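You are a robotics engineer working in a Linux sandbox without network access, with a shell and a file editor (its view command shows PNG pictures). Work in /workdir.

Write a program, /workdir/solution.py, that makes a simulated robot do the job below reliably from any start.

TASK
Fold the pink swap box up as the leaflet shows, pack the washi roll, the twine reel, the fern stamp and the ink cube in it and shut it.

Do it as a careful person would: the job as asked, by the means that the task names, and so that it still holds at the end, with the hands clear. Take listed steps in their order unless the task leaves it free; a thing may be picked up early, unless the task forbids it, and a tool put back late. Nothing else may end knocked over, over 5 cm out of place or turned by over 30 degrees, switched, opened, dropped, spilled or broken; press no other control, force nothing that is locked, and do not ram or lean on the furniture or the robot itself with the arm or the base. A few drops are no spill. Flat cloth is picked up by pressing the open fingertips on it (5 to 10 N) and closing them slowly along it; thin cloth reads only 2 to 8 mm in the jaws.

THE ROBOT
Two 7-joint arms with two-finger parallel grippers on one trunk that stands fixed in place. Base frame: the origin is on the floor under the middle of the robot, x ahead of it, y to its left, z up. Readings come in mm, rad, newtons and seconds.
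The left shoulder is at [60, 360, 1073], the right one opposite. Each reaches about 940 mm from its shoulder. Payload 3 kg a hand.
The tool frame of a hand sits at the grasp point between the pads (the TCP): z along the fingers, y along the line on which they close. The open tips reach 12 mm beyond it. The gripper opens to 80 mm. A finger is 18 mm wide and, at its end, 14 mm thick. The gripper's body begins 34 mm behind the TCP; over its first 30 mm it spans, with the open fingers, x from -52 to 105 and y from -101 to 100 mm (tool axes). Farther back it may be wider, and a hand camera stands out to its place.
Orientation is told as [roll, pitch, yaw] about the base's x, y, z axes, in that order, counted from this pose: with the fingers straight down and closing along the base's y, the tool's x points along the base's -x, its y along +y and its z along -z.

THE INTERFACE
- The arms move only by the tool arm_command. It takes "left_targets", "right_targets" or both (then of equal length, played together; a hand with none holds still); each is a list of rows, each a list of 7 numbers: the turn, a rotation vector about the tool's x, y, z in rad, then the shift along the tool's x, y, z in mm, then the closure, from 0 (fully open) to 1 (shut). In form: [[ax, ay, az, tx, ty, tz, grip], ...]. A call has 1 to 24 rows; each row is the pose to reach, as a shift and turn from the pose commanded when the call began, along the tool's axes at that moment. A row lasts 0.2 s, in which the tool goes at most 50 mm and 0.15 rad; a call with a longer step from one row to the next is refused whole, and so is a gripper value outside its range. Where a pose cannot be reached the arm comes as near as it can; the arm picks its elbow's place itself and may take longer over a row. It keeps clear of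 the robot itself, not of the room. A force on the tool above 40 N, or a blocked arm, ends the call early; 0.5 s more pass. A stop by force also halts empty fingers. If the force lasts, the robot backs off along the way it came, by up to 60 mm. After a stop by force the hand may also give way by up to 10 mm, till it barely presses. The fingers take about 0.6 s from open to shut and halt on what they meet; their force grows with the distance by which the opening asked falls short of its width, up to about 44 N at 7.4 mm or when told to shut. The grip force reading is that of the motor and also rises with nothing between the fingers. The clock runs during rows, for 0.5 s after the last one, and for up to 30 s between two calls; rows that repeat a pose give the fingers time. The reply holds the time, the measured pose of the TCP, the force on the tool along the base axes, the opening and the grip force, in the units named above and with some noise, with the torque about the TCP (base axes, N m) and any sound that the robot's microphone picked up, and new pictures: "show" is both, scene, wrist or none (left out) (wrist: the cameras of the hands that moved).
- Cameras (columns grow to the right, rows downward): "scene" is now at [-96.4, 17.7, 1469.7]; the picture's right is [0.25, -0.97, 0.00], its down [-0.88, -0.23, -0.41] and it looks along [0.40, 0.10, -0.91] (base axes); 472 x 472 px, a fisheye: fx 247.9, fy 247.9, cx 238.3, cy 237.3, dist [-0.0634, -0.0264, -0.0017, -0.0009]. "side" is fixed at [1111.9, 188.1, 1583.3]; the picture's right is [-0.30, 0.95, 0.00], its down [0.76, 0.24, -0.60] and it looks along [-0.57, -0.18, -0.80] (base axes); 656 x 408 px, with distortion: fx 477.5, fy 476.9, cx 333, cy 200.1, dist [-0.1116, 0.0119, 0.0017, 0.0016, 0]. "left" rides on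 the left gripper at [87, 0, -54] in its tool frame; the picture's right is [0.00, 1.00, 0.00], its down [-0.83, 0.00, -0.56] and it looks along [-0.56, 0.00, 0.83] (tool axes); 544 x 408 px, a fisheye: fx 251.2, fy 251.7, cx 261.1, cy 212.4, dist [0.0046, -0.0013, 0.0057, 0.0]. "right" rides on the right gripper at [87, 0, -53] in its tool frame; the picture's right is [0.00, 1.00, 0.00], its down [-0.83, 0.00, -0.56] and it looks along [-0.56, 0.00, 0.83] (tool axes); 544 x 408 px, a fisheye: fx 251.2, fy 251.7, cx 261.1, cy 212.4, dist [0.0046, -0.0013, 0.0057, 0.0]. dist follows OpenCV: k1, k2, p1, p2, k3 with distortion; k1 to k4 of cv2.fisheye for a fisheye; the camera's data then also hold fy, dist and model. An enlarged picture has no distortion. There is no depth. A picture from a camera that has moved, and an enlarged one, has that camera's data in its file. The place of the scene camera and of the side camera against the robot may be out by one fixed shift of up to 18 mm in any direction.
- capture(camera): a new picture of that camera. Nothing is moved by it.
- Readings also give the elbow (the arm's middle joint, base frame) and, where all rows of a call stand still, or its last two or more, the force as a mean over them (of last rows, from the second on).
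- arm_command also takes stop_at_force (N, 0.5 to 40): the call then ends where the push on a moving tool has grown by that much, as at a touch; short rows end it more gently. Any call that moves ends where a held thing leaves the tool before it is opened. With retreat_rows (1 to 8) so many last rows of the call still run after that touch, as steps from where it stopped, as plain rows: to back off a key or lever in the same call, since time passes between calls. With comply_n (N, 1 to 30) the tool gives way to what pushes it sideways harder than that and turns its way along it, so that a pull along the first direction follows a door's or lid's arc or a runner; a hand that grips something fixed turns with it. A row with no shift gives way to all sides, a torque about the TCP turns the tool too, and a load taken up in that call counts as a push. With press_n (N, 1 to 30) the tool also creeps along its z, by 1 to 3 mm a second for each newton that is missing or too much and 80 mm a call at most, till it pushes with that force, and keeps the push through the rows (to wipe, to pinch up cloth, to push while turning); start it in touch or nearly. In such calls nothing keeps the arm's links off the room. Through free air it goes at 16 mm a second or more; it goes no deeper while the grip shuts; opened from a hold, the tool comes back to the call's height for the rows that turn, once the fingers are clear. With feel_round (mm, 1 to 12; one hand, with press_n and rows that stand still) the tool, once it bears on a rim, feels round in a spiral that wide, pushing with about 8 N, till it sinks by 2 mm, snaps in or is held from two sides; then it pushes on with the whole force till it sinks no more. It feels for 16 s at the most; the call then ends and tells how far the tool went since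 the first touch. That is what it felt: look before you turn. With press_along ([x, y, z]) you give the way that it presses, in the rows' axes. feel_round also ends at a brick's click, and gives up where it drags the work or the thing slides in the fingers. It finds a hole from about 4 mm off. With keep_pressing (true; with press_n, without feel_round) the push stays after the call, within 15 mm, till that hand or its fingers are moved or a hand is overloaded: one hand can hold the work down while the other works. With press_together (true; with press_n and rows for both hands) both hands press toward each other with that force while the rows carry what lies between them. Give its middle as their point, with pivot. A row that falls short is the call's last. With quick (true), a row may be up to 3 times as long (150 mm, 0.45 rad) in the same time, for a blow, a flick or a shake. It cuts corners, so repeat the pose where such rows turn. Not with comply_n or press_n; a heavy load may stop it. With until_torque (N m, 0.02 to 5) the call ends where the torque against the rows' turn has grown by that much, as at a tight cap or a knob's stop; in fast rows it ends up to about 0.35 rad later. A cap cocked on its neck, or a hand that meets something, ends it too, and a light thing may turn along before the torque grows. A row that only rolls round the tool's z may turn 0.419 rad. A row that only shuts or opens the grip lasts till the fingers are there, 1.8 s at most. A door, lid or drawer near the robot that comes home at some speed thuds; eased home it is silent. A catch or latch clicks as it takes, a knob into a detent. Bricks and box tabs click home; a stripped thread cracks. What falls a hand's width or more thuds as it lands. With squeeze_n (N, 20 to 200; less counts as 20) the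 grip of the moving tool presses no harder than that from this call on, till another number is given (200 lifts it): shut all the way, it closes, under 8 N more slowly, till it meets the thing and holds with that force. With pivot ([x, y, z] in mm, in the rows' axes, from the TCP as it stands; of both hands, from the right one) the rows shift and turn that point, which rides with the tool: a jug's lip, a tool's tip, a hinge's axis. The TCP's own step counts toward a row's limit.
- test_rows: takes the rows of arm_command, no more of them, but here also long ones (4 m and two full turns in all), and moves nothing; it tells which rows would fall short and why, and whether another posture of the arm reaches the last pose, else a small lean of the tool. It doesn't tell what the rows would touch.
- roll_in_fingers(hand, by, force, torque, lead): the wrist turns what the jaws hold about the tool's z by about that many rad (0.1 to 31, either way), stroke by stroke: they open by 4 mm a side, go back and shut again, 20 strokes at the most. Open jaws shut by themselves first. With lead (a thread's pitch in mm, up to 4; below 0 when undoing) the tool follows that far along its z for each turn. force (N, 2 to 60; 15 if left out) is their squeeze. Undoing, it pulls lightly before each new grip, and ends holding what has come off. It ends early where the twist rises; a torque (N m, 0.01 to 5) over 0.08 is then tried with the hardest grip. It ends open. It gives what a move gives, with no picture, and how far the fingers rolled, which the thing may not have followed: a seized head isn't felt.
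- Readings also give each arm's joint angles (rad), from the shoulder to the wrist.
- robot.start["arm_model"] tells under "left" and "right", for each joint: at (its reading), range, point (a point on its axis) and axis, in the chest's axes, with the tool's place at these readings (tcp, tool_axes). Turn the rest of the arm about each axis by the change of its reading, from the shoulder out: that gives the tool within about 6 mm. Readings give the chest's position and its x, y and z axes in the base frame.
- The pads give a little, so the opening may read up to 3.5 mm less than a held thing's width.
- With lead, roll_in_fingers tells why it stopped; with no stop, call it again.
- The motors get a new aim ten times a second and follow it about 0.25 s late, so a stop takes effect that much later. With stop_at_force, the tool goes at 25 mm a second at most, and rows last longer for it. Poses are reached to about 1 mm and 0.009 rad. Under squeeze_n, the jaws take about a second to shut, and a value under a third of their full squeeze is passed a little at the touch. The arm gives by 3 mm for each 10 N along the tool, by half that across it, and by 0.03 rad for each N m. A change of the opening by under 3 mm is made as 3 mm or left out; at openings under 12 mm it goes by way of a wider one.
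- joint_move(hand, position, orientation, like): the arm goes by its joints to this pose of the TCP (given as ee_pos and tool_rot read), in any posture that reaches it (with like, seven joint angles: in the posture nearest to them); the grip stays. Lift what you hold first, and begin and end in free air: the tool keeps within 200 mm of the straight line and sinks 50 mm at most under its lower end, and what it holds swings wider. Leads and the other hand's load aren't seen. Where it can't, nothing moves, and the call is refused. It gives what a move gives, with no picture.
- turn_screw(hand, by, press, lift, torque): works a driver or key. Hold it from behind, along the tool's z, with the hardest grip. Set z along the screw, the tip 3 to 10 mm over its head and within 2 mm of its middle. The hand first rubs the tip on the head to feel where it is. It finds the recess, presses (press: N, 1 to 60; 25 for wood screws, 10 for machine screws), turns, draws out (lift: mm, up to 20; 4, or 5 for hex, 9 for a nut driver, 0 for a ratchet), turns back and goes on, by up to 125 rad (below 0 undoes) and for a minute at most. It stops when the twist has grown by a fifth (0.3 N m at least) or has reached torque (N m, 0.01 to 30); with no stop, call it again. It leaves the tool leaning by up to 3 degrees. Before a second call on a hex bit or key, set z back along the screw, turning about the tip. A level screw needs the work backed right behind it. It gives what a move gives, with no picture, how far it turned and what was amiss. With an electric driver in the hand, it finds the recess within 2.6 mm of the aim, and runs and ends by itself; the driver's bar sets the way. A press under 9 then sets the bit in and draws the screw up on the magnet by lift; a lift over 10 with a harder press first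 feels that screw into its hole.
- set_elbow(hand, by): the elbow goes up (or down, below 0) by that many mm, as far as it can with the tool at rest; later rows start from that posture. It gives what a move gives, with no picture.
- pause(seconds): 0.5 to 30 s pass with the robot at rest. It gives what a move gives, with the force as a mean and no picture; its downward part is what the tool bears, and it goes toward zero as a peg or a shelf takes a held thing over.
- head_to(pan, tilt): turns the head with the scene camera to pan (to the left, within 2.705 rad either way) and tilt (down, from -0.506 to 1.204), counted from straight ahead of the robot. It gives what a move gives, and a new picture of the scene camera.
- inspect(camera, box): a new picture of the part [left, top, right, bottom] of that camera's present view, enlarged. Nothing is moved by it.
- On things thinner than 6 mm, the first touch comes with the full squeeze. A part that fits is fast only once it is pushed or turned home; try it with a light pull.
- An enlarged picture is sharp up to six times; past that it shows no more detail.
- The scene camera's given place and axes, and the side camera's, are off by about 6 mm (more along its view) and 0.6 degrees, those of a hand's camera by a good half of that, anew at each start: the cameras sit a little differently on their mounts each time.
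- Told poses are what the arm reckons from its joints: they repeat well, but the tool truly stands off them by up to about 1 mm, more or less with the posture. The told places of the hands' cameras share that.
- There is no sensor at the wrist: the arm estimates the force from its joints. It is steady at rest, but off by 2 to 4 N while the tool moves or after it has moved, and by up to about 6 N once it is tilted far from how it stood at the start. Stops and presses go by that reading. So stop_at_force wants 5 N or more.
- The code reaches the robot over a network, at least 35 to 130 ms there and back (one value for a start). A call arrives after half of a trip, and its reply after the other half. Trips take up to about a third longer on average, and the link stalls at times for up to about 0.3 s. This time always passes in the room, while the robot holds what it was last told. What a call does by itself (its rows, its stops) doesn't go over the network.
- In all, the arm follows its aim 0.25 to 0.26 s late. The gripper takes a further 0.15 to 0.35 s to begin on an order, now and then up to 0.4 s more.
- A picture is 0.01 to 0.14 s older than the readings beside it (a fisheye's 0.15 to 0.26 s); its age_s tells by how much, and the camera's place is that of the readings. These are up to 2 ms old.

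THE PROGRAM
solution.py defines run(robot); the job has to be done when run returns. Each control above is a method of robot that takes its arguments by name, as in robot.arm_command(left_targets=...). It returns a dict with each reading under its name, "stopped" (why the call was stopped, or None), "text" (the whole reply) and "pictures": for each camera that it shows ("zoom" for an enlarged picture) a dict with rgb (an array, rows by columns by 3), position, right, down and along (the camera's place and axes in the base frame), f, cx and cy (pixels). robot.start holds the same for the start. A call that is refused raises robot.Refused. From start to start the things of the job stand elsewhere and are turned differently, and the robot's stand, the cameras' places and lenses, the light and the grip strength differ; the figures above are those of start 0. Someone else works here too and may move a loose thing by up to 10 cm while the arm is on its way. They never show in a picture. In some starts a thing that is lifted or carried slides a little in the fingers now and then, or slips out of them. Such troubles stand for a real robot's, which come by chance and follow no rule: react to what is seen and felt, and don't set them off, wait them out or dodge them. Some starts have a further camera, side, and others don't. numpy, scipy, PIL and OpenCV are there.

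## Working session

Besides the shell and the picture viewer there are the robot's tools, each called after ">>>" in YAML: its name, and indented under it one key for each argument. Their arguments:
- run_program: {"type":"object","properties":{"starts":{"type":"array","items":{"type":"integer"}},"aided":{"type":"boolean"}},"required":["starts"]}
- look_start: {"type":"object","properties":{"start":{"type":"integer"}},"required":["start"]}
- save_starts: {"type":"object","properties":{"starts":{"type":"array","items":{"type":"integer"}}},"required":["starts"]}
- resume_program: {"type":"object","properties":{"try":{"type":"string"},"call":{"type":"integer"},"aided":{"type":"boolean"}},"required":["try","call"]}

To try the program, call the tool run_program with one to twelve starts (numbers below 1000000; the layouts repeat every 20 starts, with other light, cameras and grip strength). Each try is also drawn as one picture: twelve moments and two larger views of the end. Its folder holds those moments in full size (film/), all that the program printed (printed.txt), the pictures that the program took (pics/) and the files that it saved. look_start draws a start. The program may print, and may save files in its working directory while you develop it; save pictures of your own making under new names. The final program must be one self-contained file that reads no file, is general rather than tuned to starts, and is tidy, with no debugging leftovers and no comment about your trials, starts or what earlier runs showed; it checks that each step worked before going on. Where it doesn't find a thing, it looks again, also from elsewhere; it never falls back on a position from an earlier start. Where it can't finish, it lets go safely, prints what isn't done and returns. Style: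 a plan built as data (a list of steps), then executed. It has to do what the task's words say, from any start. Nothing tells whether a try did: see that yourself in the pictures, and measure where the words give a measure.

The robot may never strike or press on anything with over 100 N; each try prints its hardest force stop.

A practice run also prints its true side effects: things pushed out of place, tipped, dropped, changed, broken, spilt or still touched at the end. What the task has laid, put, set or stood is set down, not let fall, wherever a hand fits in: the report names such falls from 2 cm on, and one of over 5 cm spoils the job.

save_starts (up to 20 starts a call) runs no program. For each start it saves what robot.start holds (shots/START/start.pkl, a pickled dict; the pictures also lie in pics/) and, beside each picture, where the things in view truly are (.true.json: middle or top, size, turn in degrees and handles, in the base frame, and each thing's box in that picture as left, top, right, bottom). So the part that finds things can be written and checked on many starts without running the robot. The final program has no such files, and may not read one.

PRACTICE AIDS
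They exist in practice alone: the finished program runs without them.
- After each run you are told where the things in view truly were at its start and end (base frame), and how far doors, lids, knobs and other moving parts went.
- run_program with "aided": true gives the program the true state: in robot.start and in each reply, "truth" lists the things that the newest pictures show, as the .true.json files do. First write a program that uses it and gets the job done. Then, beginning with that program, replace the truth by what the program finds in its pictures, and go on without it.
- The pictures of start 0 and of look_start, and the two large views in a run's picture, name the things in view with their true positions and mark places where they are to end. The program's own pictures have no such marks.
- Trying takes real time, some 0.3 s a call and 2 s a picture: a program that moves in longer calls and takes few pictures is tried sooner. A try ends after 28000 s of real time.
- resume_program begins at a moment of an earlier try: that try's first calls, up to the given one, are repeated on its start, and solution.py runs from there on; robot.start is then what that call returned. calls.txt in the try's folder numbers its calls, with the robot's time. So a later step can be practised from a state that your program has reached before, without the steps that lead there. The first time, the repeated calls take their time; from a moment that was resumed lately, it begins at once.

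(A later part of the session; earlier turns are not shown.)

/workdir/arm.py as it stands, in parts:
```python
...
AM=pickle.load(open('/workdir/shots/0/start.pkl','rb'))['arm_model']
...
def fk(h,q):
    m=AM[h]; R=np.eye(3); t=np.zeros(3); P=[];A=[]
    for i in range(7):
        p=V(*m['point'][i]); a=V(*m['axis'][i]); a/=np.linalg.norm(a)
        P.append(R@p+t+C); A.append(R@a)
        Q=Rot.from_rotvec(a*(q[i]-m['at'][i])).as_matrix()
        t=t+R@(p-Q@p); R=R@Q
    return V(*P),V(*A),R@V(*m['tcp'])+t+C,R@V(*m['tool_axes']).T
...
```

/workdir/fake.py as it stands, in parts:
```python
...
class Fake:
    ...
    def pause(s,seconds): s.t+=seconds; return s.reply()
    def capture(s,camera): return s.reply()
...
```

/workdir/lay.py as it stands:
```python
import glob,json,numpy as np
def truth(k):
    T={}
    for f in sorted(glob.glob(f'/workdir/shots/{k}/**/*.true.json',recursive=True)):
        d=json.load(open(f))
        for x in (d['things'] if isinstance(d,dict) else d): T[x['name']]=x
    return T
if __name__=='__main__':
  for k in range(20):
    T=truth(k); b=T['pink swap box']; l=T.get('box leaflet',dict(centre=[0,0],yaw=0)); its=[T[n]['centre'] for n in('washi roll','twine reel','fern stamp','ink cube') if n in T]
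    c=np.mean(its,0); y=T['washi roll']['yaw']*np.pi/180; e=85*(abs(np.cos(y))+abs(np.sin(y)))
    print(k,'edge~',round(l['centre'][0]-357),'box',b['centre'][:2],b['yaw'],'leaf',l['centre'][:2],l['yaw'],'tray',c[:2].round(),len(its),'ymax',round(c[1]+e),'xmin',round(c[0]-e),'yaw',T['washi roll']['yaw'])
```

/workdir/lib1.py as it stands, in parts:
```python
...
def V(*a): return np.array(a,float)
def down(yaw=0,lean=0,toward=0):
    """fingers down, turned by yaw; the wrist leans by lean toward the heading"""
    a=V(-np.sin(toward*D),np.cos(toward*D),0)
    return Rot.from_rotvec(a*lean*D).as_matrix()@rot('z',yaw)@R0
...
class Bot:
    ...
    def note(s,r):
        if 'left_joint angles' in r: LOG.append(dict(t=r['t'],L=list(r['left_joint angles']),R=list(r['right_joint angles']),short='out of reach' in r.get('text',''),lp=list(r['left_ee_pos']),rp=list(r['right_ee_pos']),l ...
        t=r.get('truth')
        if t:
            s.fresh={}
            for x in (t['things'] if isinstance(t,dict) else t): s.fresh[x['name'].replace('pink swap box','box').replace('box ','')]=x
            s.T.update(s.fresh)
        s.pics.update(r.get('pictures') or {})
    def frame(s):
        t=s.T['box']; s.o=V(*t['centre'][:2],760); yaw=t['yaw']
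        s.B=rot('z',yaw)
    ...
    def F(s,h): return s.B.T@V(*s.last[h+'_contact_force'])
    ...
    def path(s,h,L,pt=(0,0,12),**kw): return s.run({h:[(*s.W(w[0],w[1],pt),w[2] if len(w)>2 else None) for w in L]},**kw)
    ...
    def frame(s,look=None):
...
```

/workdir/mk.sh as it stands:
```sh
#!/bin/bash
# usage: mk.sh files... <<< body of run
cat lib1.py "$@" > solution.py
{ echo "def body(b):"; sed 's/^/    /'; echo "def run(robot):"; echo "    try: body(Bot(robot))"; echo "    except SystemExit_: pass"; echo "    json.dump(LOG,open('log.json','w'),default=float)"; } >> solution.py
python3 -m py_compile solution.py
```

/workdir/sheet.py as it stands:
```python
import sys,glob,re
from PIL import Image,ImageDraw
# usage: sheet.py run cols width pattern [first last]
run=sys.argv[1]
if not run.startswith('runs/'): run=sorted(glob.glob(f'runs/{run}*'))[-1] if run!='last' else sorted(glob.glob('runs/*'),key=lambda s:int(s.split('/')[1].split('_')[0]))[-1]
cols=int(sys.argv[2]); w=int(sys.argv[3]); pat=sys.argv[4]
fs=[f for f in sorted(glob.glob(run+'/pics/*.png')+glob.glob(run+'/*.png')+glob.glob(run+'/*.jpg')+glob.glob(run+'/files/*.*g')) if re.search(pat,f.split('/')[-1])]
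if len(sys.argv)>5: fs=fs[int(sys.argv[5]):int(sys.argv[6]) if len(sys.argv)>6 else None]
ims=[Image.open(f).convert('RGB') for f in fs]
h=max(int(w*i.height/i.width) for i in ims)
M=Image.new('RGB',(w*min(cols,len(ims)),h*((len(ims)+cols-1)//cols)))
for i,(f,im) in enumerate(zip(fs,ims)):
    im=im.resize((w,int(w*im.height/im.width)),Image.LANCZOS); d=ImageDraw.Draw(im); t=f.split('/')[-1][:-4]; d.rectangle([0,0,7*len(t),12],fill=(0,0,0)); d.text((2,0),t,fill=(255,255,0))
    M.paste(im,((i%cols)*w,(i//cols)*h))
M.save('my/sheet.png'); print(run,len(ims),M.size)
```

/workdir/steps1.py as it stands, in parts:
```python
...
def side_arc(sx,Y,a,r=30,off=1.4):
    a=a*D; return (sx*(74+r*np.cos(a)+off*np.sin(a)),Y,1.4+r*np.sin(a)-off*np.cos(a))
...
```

>>> resume_program:
  try: "runs/025_start0"
  call: 123
  aided: true

```text
start 0: the program ran to its end; ended at 231 s after 20 calls; force stops 1, the hardest at 42 N; side effects: swap box inner is still touched; picture: runs/026_start0/film.png
truly, at the start (base frame, mm): pink swap box middle [646.0, 144.0, 761.0], turned -1.0 degrees; washi roll middle [679.0, -223.0, 774.0], turned -100.0 degrees; pink swap box inside top [646.0, 146.0, 763.0], turned -1.0 degrees; twine reel middle [665.0, -301.0, 779.0], turned -100.0 degrees; fern stamp middle [601.0, -209.0, 775.0], turned -96.0 degrees; ink cube middle [587.0, -287.0, 774.0], turned -105.0 degrees; pink swap box back wall middle [647.0, 245.0, 761.0], turned to -0.0 degrees (shut 90.0, open 0.0); box leaflet middle [855.0, 217.0, 883.0], turned -89.0 degrees; pink swap box right side middle [742.0, 143.0, 761.0], turned to 0.0 degrees (shut 90.0, open 0.0); pink swap box left side middle [551.0, 145.0, 761.0], turned to 0.0 degrees (shut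 90.0, open 0.0); pink swap box right back ear middle [743.0, 243.0, 761.0], turned to 0.0 degrees (shut 90.0, open 0.0); pink swap box left back ear middle [552.0, 245.0, 761.0], turned to 0.0 degrees (shut 90.0, open 0.0); pink swap box front wall middle [645.0, 43.0, 761.0], turned to -0.0 degrees (shut 90.0, open 0.0); pink swap box lid middle [648.0, 340.0, 761.0], turned to 0.0 degrees (shut 90.0, open 0.0); pink swap box wall top middle [645.0, 19.0, 761.0], turned to 0.0 degrees (shut 90.0, open 0.0); pink swap box right lid wing middle [734.0, 342.0, 761.0], turned to 0.0 degrees (shut 90.0, open 0.0)
truly, at the end (base frame, mm): pink swap box middle [547.0, 198.0, 761.0], turned 6.0 degrees; washi roll middle [679.0, -223.0, 774.0], turned -100.0 degrees; pink swap box inside top [547.0, 199.0, 763.0], turned 6.0 degrees; twine reel middle [665.0, -301.0, 779.0], turned -100.0 degrees; fern stamp middle [601.0, -209.0, 775.0], turned -96.0 degrees; ink cube middle [587.0, -287.0, 774.0], turned -105.0 degrees; pink swap box wall top middle [555.0, 128.0, 805.0], turned to 58.7 degrees (shut 90.0, open 0.0); pink swap box inner wall middle [552.0, 151.0, 813.0], turned to 5.9 degrees (shut 90.0, open 0.0); pink swap box front wall middle [556.0, 122.0, 783.0], turned to 98.0 degrees (shut 90.0, open 0.0); pink swap box left front ear middle [494.0, 132.0, 788.0], turned to 128.0 degrees (shut 90.0, open 0.0); pink swap box right front ear middle [613.0, 146.0, 788.0], turned to 128.6 degrees (shut 90.0, open 0.0); pink swap box left side middle [468.0, 189.0, 782.0], turned to 73.7 degrees (shut 90.0, open 0.0); pink swap box lid middle [525.0, 393.0, 762.0], turned to -0.0 degrees (shut 90.0, open 0.0); pink swap box right side middle [627.0, 207.0, 782.0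], turned to 73.8 degrees (shut 90.0, open 0.0); pink swap box right lid wing middle [610.0, 405.0, 762.0], turned to 0.0 degrees (shut 90.0, open 0.0); pink swap box right back ear middle [595.0, 281.0, 789.0], turned to 85.9 degrees (shut 90.0, open 0.0)
truly, parts that move: pink swap box back wall turns from 90 (shut) to 0 (open) degrees: -0 at the start, -0 to -0 on the way, 0 at the end; pink swap box right side turns from 90 (shut) to 0 (open) degrees: 0 at the start, 0 to 74.3 on the way, 73.8 at the end; pink swap box left side turns from 90 (shut) to 0 (open) degrees: 0 at the start, 0 to 74.6 on the way, 73.7 at the end; pink swap box right back ear turns from 90 (shut) to 0 (open) degrees: 0 at the start, 0 to 85.9 on the way, 85.9 at the end; pink swap box left back ear turns from 90 (shut) to 0 (open) degrees: 0 at the start, 0 to 90.2 on the way, 90 at the end; pink swap box front wall turns from 90 (shut) to 0 (open) degrees: -0 at the start, -0 to 103.2 on the way, 98 at the end; pink swap box lid turns from 90 (shut) to 0 (open) degrees: 0 at the start, 0 to 0 on the way, -0 at the end; pink swap box wall top turns from 90 (shut) to 0 (open) degrees: 0 at the start, 0 to 61.6 on the way, 58.7 at the end
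209.0 roll (0, 30, 55) r tip[ -34.4 -132.7   62.6] F[ 0.2 -2.6 -1.6] w0.0 frontwall=52.6 innerwall=5.5 Lbackear=90.2 Lfrontear=88.3 Lside=66.8 Rbackear=85.9 Rfrontear=82.1 Rside=63.4 walltop=6.2 | box [556.0, 172.0, 761.0] 1.0 tilt 0
211.7 roll (0, 36, 90) r tip[-34.8 -87.   82.9] F[ 1.9 -3.4 -1.3] w0.0 frontwall=85.3 innerwall=5.5 Lbackear=90.2 Lfrontear=88.3 Lside=66.8 Rbackear=85.9 Rfrontear=87.2 Rside=63.4 walltop=6.3 | box [556.0, 172.0, 761.0] 1.0 tilt 0
213.5 roll (30, 38) r tip[-34.5 -66.1  80.5] F[ 0.3 -3.1  1. ] w0.0 frontwall=97.5 innerwall=7.0 Lbackear=90.2 Lfrontear=109.5 Lside=66.7 Rbackear=85.9 Rfrontear=106.5 Rside=63.4 walltop=8.6 | box [556.0, 172.0, 761.0] 1.0 tilt 0
215.3 roll (60, 34) r tip[-33.6 -52.9  66.4] F[-1.5 -1.4  3.7] w0.0 frontwall=100.0 innerwall=13.4 Lbackear=90.2 Lfrontear=120.2 Lside=65.8 Rbackear=85.9 Rfrontear=116.0 Rside=63.4 walltop=25.8 | box [556.0, 172.0, 761.0] 1.0 tilt 0
   OFF right 10.0
217.1 roll (90, 28) r tip[-33.9 -50.5  56. ] F[-2.1  3.5 17.5] w0.0 frontwall=99.9 innerwall=8.8 Lbackear=90.2 Lfrontear=126.1 Lside=68.1 Rbackear=85.9 Rfrontear=126.5 Rside=67.5 walltop=46.8 | box [556.0, 172.0, 761.0] 1.0 tilt 0
221.6 free r tip[-33.9 -50.2  54.8] F[-2.   2.9 16.2] w0.0 frontwall=99.6 innerwall=7.0 Lbackear=90.2 Lfrontear=129.7 Lside=69.9 Rfrontear=130.1 Rside=69.4 walltop=53.4 | box [556.0, 172.0, 761.0] 1.0 tilt 0
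   OFF right 4.2
225.8 turned r tip[-32.4 -47.1  50.2] F[-0.9 -0.8  6.9] w0.0 frontwall=103.2 innerwall=7.2 Lbackear=90.1 Lfrontear=143.3 Lside=69.6 Rfrontear=143.3 Rside=69.6 walltop=56.2 | box [547.0, 187.0, 761.0] 6.0 tilt 0
   OFF right 5.3
228.1 open r tip[-33.5 -64.1  51.5] F[-0.4  5.1  7.1] w38.2 frontwall=96.5 innerwall=7.7 Lfrontear=130.7 Lside=71.1 Rbackear=85.9 Rfrontear=131.1 Rside=70.6 walltop=60.3 | box [545.0, 195.0, 761.0] 6.0 tilt 0
   OFF right 16.1
230.2 roll (120, 38) r tip[-33.8 -60.4  47.6] F[-6.1 -0.  27.6] w38.2 frontwall=99.8 innerwall=7.2 Lbackear=90.0 Lfrontear=138.0 Lside=74.6 Rfrontear=138.5 Rside=74.3 walltop=61.6 | box [545.0, 195.0, 761.0] 6.0 tilt 0
231.4 ABORT stopped in row 4 (right hand): the force on the tool passed its limit at 42 N (the readings are from l tip[ -0.2 219.1 129.8] F[-0.3 -1.5 -1.2] w59.8 r tip[-31.5 -57.9  50.6] F[ 0.6 -0.1  6.7] w33.8 frontwall=98.0 innerwall=5.7 Lfrontear=127.9 Lside=73.6 Rbackear=85.9 Rfrontear=128.6 Rside=73.9 walltop=58.7 | box [547.0, 198.0, 761.0] 6.0 tilt 0
```

```bash
cd /workdir; python3 sheet.py last 3 640 'zoom' -6
```

```text
runs/026_start0 4 (1920, 802)
```

View /workdir/my/sheet.png

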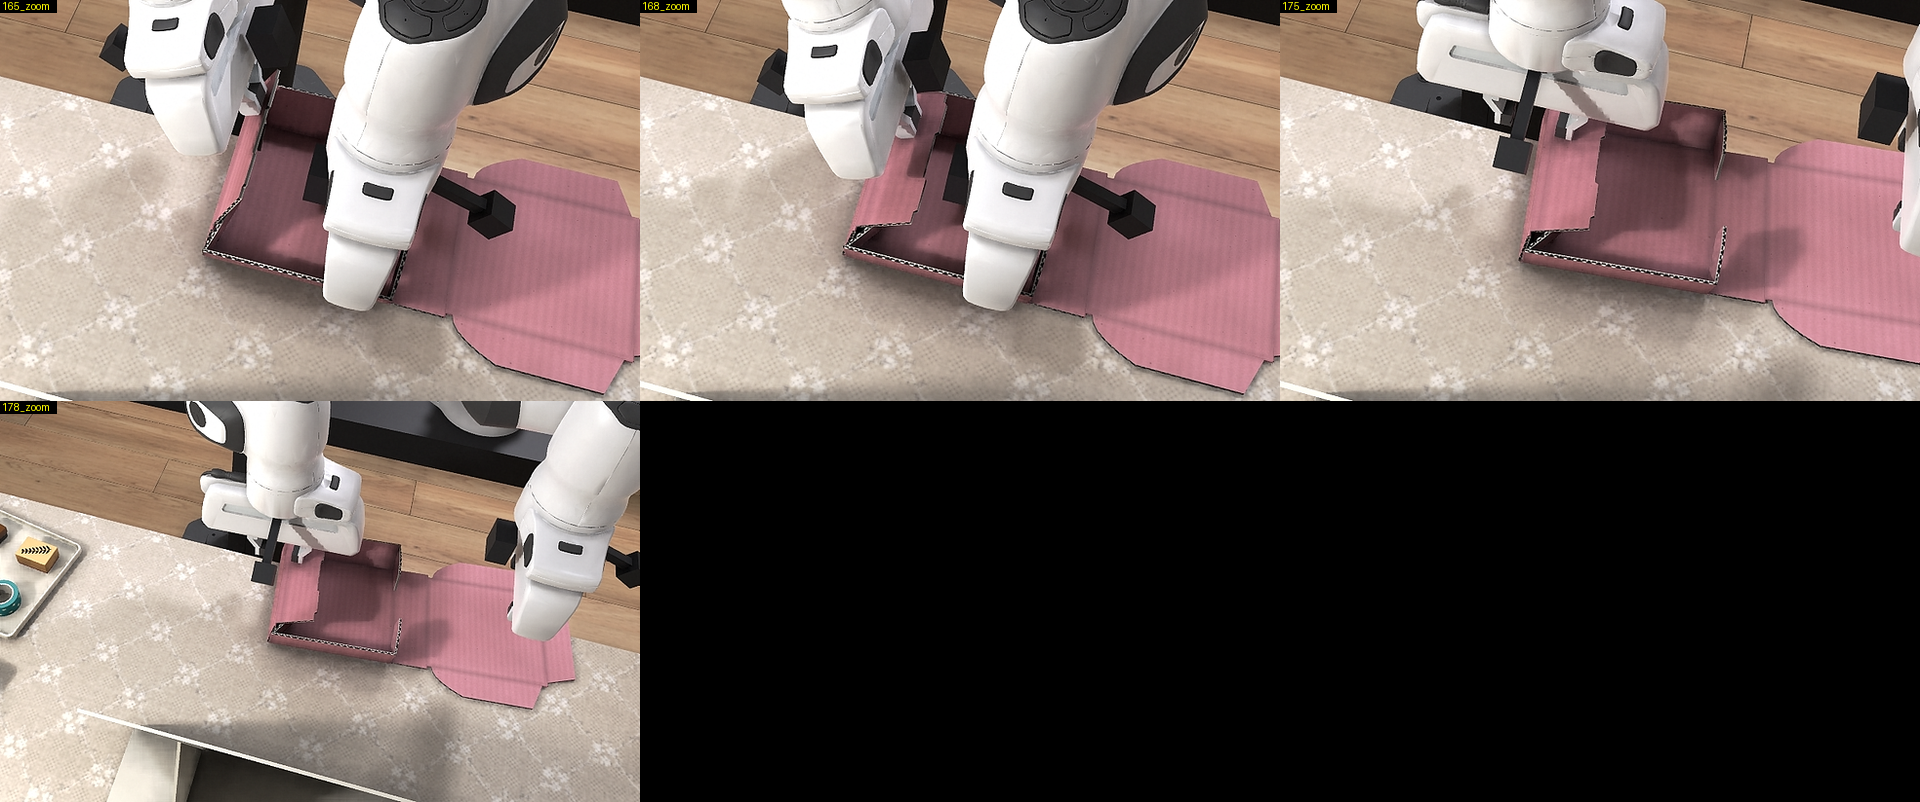

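```bash
cd /workdir; cat runs/021_start0/calls.txt | head -34 | tr '\n' ';'; cut -c1-200 runs/021_start0/printed.txt | head -24
```

```text
1 0.1 s capture;2 0.1 s inspect;3 1.7 s arm_command;4 2.7 s arm_command;5 4.4 s arm_command;6 6.3 s arm_command;7 11.1 s arm_command;8 12.3 s arm_command;9 13.2 s arm_command;10 14.2 s arm_command;11 15.8 s arm_command;12 17.8 s arm_command;13 19.0 s arm_command;14 20.1 s arm_command;15 21.9 s arm_command;16 25.0 s arm_command;17 26.4 s arm_command;18 28.1 s arm_command;19 30.1 s arm_command;20 31.3 s arm_command;21 32.0 s arm_command;22 34.0 s arm_command;23 35.1 s arm_command;24 37.3 s arm_command;25 39.7 s arm_command;26 41.4 s arm_command;27 43.0 s arm_command;28 44.8 s arm_command;29 44.8 s inspect;30 53.4 s pause;31 55.6 s arm_command;32 56.7 s arm_command;33 59.3 s arm_command;34 62.7 s arm_command;6.3 pressed l tip[ 0.5 19.6  3.3] F[-3.5  1.4 10.5] w79.9  | box [647.0, 144.0, 761.0] -1.0 tilt 0
11.1 drag l tip[-114.9   50.7    3.5] F[ 4.2 -0.2  8.2] w79.9  | box [560.0, 163.0, 761.0] -2.0 tilt 0
miss [0. 0. 0.]
box [558.4 163.  760. ] -2.6252469811546977
17.8 pressed l tip[-0.2 19.7  3.1] F[-3.  -0.9 11.1] w79.9  | box [559.0, 163.0, 761.0] -3.0 tilt 0
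19.0 drag l tip[-9.1 27.1  3.4] F[ 1.9 -2.8  8.8] w79.9  | box [552.0, 170.0, 761.0] -1.0 tilt 0
miss [0. 0. 0.]
box [551. 170. 760.] -0.9290010031955661
30.1 rocker l tip[148.1  97.8 114.8] F[-0.4 -0.5 -1.5] w0.0 r tip[-34.4 -46.8   5.1] F[-4.6 -2.9 10.9] w77.0  | box [551.0, 170.0, 762.0] -1.0 tilt 0
34.0 tilt l tip[137.3  58.5   6.3] F[ 1.2  0.3 -1.8] w0.0 r tip[-35.4 -46.7   8. ] F[ 0.3 -2.4  5.7] w77.0  | box [550.0, 171.0, 770.0] -1.0 tilt 10
35.1 under l tip[113.4  58.3   5.8] F[ 1.4  0.5 -1.6] w0.0 r tip[-35.8 -46.7   7.9] F[-0.5 -2.9  5.8] w77.0 Rside=0.9 | box [550.0, 171.0, 770.0] -1.0 tilt 10
37.3 flat l tip[113.6  58.4   5.1] F[ 1.8  2.3 -3.8] w0.0 r tip[-35.1 -45.7   7.6] F[-6.9 -2.3 10.2] w76.7 backwall=-1.2 frontwall=5.9 Rfrontear=2.2 Rside=10.5 | box [549.0, 171.0, 771.0] 0.0 tilt 6
39.7 hold l tip[113.5  58.7   4.9] F[ 2.2  2.9 -5. ] w0.0 r tip[-34.3 -45.1   5.8] F[-8.  -2.6 22.1] w76.7 backwall=-1.1 frontwall=1.2 Rfrontear=1.3 Rside=21.8 | box [550.0, 172.0, 764.0] 0.0 tilt 1
41.4 fold 60 l tip[98.5 59.1 20.7] F[ 5.1  2.7 -3. ] w0.0 r tip[-34.6 -45.1   5.1] F[-6.9 -1.7 21. ] w76.7 frontwall=1.2 Rfrontear=1.3 Rside=55.3 | box [549.0, 172.0, 762.0] 0.0 tilt 0
43.0 fold 90 l tip[84.6 57.9 26.5] F[ 5.7 -0.  -2.6] w0.0 r tip[-34.8 -44.9   5. ] F[-6.9 -0.8 21. ] w76.7 frontwall=1.2 Rfrontear=1.3 Rside=78.9 | box [549.0, 173.0, 762.0] 1.0 tilt 0
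44.8 fold 130 l tip[64.8 57.9 22. ] F[4.3 1.  2.3] w0.0 r tip[-34.7 -45.    5. ] F[-5.9 -0.5 20.6] w76.7 Rfrontear=0.7 Rside=122.0 | box [549.0, 173.0, 761.0] 1.0 tilt 0
55.6 off l tip[132.  118.6 103.5] F[ 0.3 -0.2 -1.2] w0.0 r tip[-34.5 -45.    5. ] F[-5.5 -1.4 21. ] w76.7 Rfrontear=0.6 Rside=71.9 | box [549.0, 172.0, 762.0] 1.0 tilt 0
70.5 hold l tip[25.9 29.9  3.1] F[-5.5  2.6 20.5] w68.0 r tip[-152.6 -168.1  109.7] F[ 0.3 -0.1 -0.3] w0.0 Rfrontear=0.6 Rside=71.9 | box [549.0, 172.0, 761.0] 1.0 tilt 0
73.8 under l tip[26.1 29.8  3.1] F[-5.3  2.3 20.6] w68.0 r tip[-119.9  -35.   -20.6] F[-1.8 -0.1 -1.9] w0.0 Rfrontear=0.6 Rside=71.8 | box [550.0, 172.0, 761.0] 1.0 tilt 0
75.8 fold 10 l tip[27.1 29.5  3.1] F[-2.6  1.2 19.3] w68.0 r tip[-115.2  -35.7   -1.6] F[-4.6 -1.9 -6.4] w0.0 Lside=18.3 Rfrontear=0.6 Rside=71.8 | box [551.0, 172.0, 762.0] 1.0 tilt 0
77.7 fold 60 l tip[27.7 29.7  3.3] F[-1.9  0.3 18.8] w68.0 r tip[-98.2 -35.1  20.7] F[-5.9 -3.1 -2. ] w0.0 Lside=56.6 Rfrontear=0.6 Rside=71.8 | box [551.0, 172.0, 761.0] 1.0 tilt 0
79.3 fold 90 l tip[28.2 29.5  3.3] F[-0.3  0.1 19.8] w68.0 r tip[-84.2 -34.3  25.8] F[-7.6 -1.1 -0.1] w0.0 Lside=82.7 Rfrontear=0.6 Rside=71.8 | box [552.0, 171.0, 761.0] 1.0 tilt 0
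   >> ['right hand out of reach, approached as far as the arm can: row 1 (row 1: the arm would meet the other arm; short by 3.0 mm and 0.0 rad)']
80.1 ABORT None l tip[28.  29.2  3.1] F[-0.3  0.4 20.3] w68.0 r tip[-82.3 -34.3  25.8] F[-6.7 -0.8  0.6] w0.0 Lside=86.5 Rfrontear=0.6 Rside=71.8 | box [552.0, 171.0, 761.0] 1.0 tilt 0
```

```bash
cd /workdir; ./mk.sh steps1.py steps2.py <<'E'
b.note(b.r.capture(camera='side')); b.frame()
Y=58; Wk=down(0,25,0); pt=(9,0,10)
def ang(): return b.fresh.get('right side',{}).get('now'), b.F('left')
for top,T in ((130,0),(130,0),(130,0),(130,5),(130,10),(130,30),(130,60),(140,0),(150,0),(150,20),(160,0)):
    b.path('left',[(side_arc(1,Y,t),Wk) for t in (110,120,top)],pt=pt,hold=2,quiet=True); a=ang()
    for k in range(0,T,30): b.note(b.r.pause(seconds=min(T,30)))
    c=ang()
    b.path('left',[(side_arc(1,Y,t),Wk) for t in (120,110,90,70)],pt=pt,hold=2); print(top,T,a,c,'rest',ang())
    if top<160: b.path('left',[(side_arc(1,Y,t),Wk) for t in (90,)],pt=pt)
b.note(b.r.pause(seconds=30)); print(ang())
b.note(b.r.pause(seconds=30)); print(ang())
E
```

```text
(no output)
```

>>> resume_program:
  try: "runs/021_start0"
  call: 29
  aided: true

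```text
start 0: the program ran to its end; ended at 279 s after 41 calls; force stops 0; side effects: swap box is still touched; swap box left side is still touched; picture: runs/027_start0/film.png
truly, at the start (base frame, mm): pink swap box middle [646.0, 144.0, 761.0], turned -1.0 degrees; washi roll middle [679.0, -223.0, 774.0], turned -100.0 degrees; pink swap box inside top [646.0, 146.0, 763.0], turned -1.0 degrees; twine reel middle [665.0, -301.0, 779.0], turned -100.0 degrees; fern stamp middle [601.0, -209.0, 775.0], turned -96.0 degrees; ink cube middle [587.0, -287.0, 774.0], turned -105.0 degrees; pink swap box back wall middle [647.0, 245.0, 761.0], turned to -0.0 degrees (shut 90.0, open 0.0); box leaflet middle [855.0, 217.0, 883.0], turned -89.0 degrees; pink swap box right side middle [742.0, 143.0, 761.0], turned to 0.0 degrees (shut 90.0, open 0.0); pink swap box left side middle [551.0, 145.0, 761.0], turned to 0.0 degrees (shut 90.0, open 0.0); pink swap box right back ear middle [743.0, 243.0, 761.0], turned to 0.0 degrees (shut 90.0, open 0.0); pink swap box left back ear middle [552.0, 245.0, 761.0], turned to 0.0 degrees (shut 90.0, open 0.0); pink swap box front wall middle [645.0, 43.0, 761.0], turned to -0.0 degrees (shut 90.0, open 0.0); pink swap box lid middle [648.0, 340.0, 761.0], turned to 0.0 degrees (shut 90.0, open 0.0); pink swap box wall top middle [645.0, 19.0, 761.0], turned to 0.0 degrees (shut 90.0, open 0.0); pink swap box right lid wing middle [734.0, 342.0, 761.0], turned to 0.0 degrees (shut 90.0, open 0.0)
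truly, at the end (base frame, mm): pink swap box middle [550.0, 174.0, 762.0], turned 1.0 degrees; washi roll middle [679.0, -223.0, 774.0], turned -100.0 degrees; pink swap box inside top [550.0, 175.0, 763.0], turned 1.0 degrees; twine reel middle [665.0, -301.0, 779.0], turned -100.0 degrees; fern stamp middle [601.0, -209.0, 775.0], turned -96.0 degrees; ink cube middle [587.0, -287.0, 774.0], turned -105.0 degrees; pink swap box right back ear middle [627.0, 275.0, 783.0], turned to -9.9 degrees (shut 90.0, open 0.0); pink swap box right side middle [625.0, 175.0, 783.0], turned to 86.2 degrees (shut 90.0, open 0.0); pink swap box front wall middle [552.0, 73.0, 762.0], turned to 0.0 degrees (shut 90.0, open 0.0); pink swap box left side middle [454.0, 171.0, 761.0], turned to -0.7 degrees (shut 90.0, open 0.0); pink swap box wall top middle [552.0, 48.0, 762.0], turned to -0.0 degrees (shut 90.0, open 0.0); pink swap box left front ear middle [456.0, 69.0, 761.0], turned to -0.0 degrees (shut 90.0, open 0.0); pink swap box inner wall middle [553.0, 23.0, 762.0], turned to -0.0 degrees (shut 90.0, open 0.0); pink swap box back wall middle [547.0, 274.0, 762.0], turned to 0.0 degrees (shut 90.0, open 0.0); pink swap box right front ear middle [632.0, 73.0, 783.0], turned to -9.9 degrees (shut 90.0, open 0.0); pink swap box right lid wing middle [631.0, 374.0, 762.0], turned to 0.0 degrees (shut 90.0, open 0.0)
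truly, parts that move: pink swap box back wall turns from 90 (shut) to 0 (open) degrees: -0 at the start, -1.2 to -0 on the way, 0 at the end; pink swap box right side turns from 90 (shut) to 0 (open) degrees: 0 at the start, 0 to 145.9 on the way, 86.2 at the end; pink swap box left side turns from 90 (shut) to 0 (open) degrees: 0 at the start, -0.7 to 0 on the way, -0.7 at the end; pink swap box right back ear turns from 90 (shut) to 0 (open) degrees: 0 at the start, -25.8 to 0 on the way, -9.9 at the end; pink swap box left back ear turns from 90 (shut) to 0 (open) degrees: 0 at the start, 0 to 0 on the way, 0 at the end; pink swap box front wall turns from 90 (shut) to 0 (open) degrees: -0 at the start, -0 to 5.9 on the way, 0 at the end; pink swap box lid turns from 90 (shut) to 0 (open) degrees: 0 at the start, 0 to 0 on the way, 0 at the end; pink swap box wall top turns from 90 (shut) to 0 (open) degrees: 0 at the start, 0 to 0 on the way, -0 at the end
130 0 (133.3, array([ 4.2, -1.8,  0.8])) (133.3, array([ 4.2, -1.8,  0.8])) rest (72.6, array([ 1.5,  0.5, -1.6]))
130 0 (134.4, array([5.3, 2.1, 1.1])) (134.4, array([5.3, 2.1, 1.1])) rest (73.4, array([ 0.9,  0.6, -0.5]))
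130 0 (134.7, array([ 7.1, -0.2,  1.1])) (134.7, array([ 7.1, -0.2,  1.1])) rest (75.1, array([ 0.5,  0.1, -0.8]))
130 5 (134.7, array([6.1, 1.3, 0.4])) (134.7, array([6.1, 1.3, 0.4])) rest (79.6, array([ 0.5,  0.1, -1.4]))
130 10 (134.8, array([5.4, 0.7, 0.7])) (134.7, array([5.4, 0.7, 0.7])) rest (80.2, array([-0.3,  0.3, -0.3]))
130 30 (134.6, array([3.2, 0.2, 1. ])) (134.6, array([3.2, 0.2, 1. ])) rest (80.2, array([-0.5,  0.4, -0.3]))
130 60 (134.9, array([ 6.1, -0.4,  0.2])) (134.8, array([ 6.1, -0.4,  0.2])) rest (80.2, array([-0.9, -0.4, -0.9]))
140 0 (137.2, array([9.8, 1.6, 1.8])) (137.2, array([9.8, 1.6, 1.8])) rest (80.7, array([ 0.8, -0.6, -1.3]))
150 0 (140.8, array([11.7,  0.8,  7.6])) (140.8, array([11.7,  0.8,  7.6])) rest (81.8, array([ 0.9, -0.3,  0.1]))
150 20 (141.1, array([12. ,  0.4,  6.9])) (143.9, array([12. ,  0.4,  6.9])) rest (85.9, array([ 0.9, -0.4,  0. ]))
160 0 (145.9, array([13. ,  1.6, 12.2])) (145.9, array([13. ,  1.6, 12.2])) rest (86.3, array([ 1.7, -0.3, -0.3]))
(86.2, array([ 1.7, -0.3, -0.3]))
(86.2, array([ 1.7, -0.3, -0.3]))
```

```bash
cd /workdir; python3 lay.py | cut -c1-170; python3 - <<'E'
from arm import *
P,A,x,R=fk('right',AM['right']['at'])
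print(P, np.linalg.norm(P[3]-P[1]),np.linalg.norm(P[5]-P[3]))
for q4 in (0.105,0.3,0.47,0.6,0.8,2.8,2.95,3.03):
    q=V(*AM['right']['at']); q[3]=q4; P=fk('right',q)[0]; print(q4,np.linalg.norm(P[5]-P[1]).round())
E
```

```text
0 edge~ 498 box [646.0, 144.0] -1.0 leaf [855.0, 217.0] -89.0 tray [ 633. -255.] 4 ymax -157 xmin 535 yaw -100.0
1 edge~ 408 box [557.0, 241.0] 14.0 leaf [765.0, 300.0] -90.0 tray [ 543. -126.] 4 ymax -37 xmin 454 yaw -177.0
2 edge~ -357 box [637.0, 154.0] -6.0 leaf [0, 0] 0 tray [ 627. -107.] 4 ymax -18 xmin 538 yaw -3.0
3 edge~ 558 box [725.0, 219.0] -1.0 leaf [915.0, 300.0] -90.0 tray [ 698. -125.] 4 ymax -34 xmin 607 yaw 4.0
4 edge~ 458 box [580.0, 232.0] 25.0 leaf [815.0, 300.0] -90.0 tray [562. -99.] 4 ymax -2 xmin 465 yaw -81.0
5 edge~ -357 box [502.0, 80.0] -1.0 leaf [0, 0] 0 tray [ 474. -252.] 4 ymax -136 xmin 357 yaw 30.0
6 edge~ 358 box [524.0, 226.0] -1.0 leaf [715.0, 350.0] -90.0 tray [ 482. -132.] 4 ymax -23 xmin 373 yaw -20.0
7 edge~ 400 box [541.0, 128.0] 6.0 leaf [757.0, 256.0] -91.0 tray [ 536. -151.] 4 ymax -47 xmin 432 yaw -105.0
8 edge~ 508 box [650.0, 86.0] -2.0 leaf [865.0, 250.0] -90.0 tray [ 628. -214.] 4 ymax -110 xmin 524 yaw -105.0
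9 edge~ 408 box [530.0, 87.0] 18.0 leaf [765.0, 250.0] -90.0 tray [ 490. -190.] 4 ymax -99 xmin 400 yaw -176.0
10 edge~ -357 box [712.0, 87.0] 12.0 leaf [0, 0] 0 tray [ 699. -252.] 4 ymax -160 xmin 607 yaw -5.0
11 edge~ 398 box [555.0, 222.0] -7.0 leaf [755.0, 238.0] -90.0 tray [ 516. -160.] 4 ymax -50 xmin 406 yaw -112.0
12 edge~ 448 box [612.0, 49.0] -1.0 leaf [805.0, 209.0] -89.0 tray [ 600. -267.] 4 ymax -175 xmin 508 yaw -5.0
13 edge~ 358 box [495.0, 162.0] 5.0 leaf [715.0, 250.0] -90.0 tray [ 479. -138.] 4 ymax -49 xmin 390 yaw -93.0
14 edge~ -357 box [599.0, 263.0] -5.0 leaf [0, 0] 0 tray [590. -46.] 4 ymax 41 xmin 502 yaw -92.0
15 edge~ -357 box [629.0, 235.0] 2.0 leaf [0, 0] 0 tray [638. -40.] 4 ymax 48 xmin 551 yaw -92.0
16 edge~ 448 box [589.0, 172.0] 13.0 leaf [805.0, 252.0] -89.0 tray [ 583. -138.] 4 ymax -49 xmin 494 yaw -87.0
17 edge~ 458 box [586.0, 40.0] 13.0 leaf [815.0, 150.0] -90.0 tray [ 552. -279.] 4 ymax -186 xmin 459 yaw -96.0
18 edge~ 508 box [632.0, 141.0] 10.0 leaf [865.0, 250.0] -90.0 tray [ 625. -143.] 4 ymax -58 xmin 540 yaw -90.0
19 edge~ -357 box [630.0, 188.0] 8.0 leaf [0, 0] 0 tray [ 635. -140.] 4 ymax -55 xmin 550 yaw -90.0
[[  60.  -360.  1073.1]
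 [  60.  -360.  1073.1]
 [ -62.  -370.9 1364.4]
 [  13.  -357.6 1396.3]
 [ 372.5 -303.3 1247.7]
 [ 372.5 -303.3 1247.7]
 [ 459.4 -291.  1140.6]] 326.60832812406977 392.7730897095676
0.105 708.0
0.3 717.0
0.47 719.0
0.6 718.0
0.8 710.0
2.8 289.0
2.95 241.0
3.03 215.0
```

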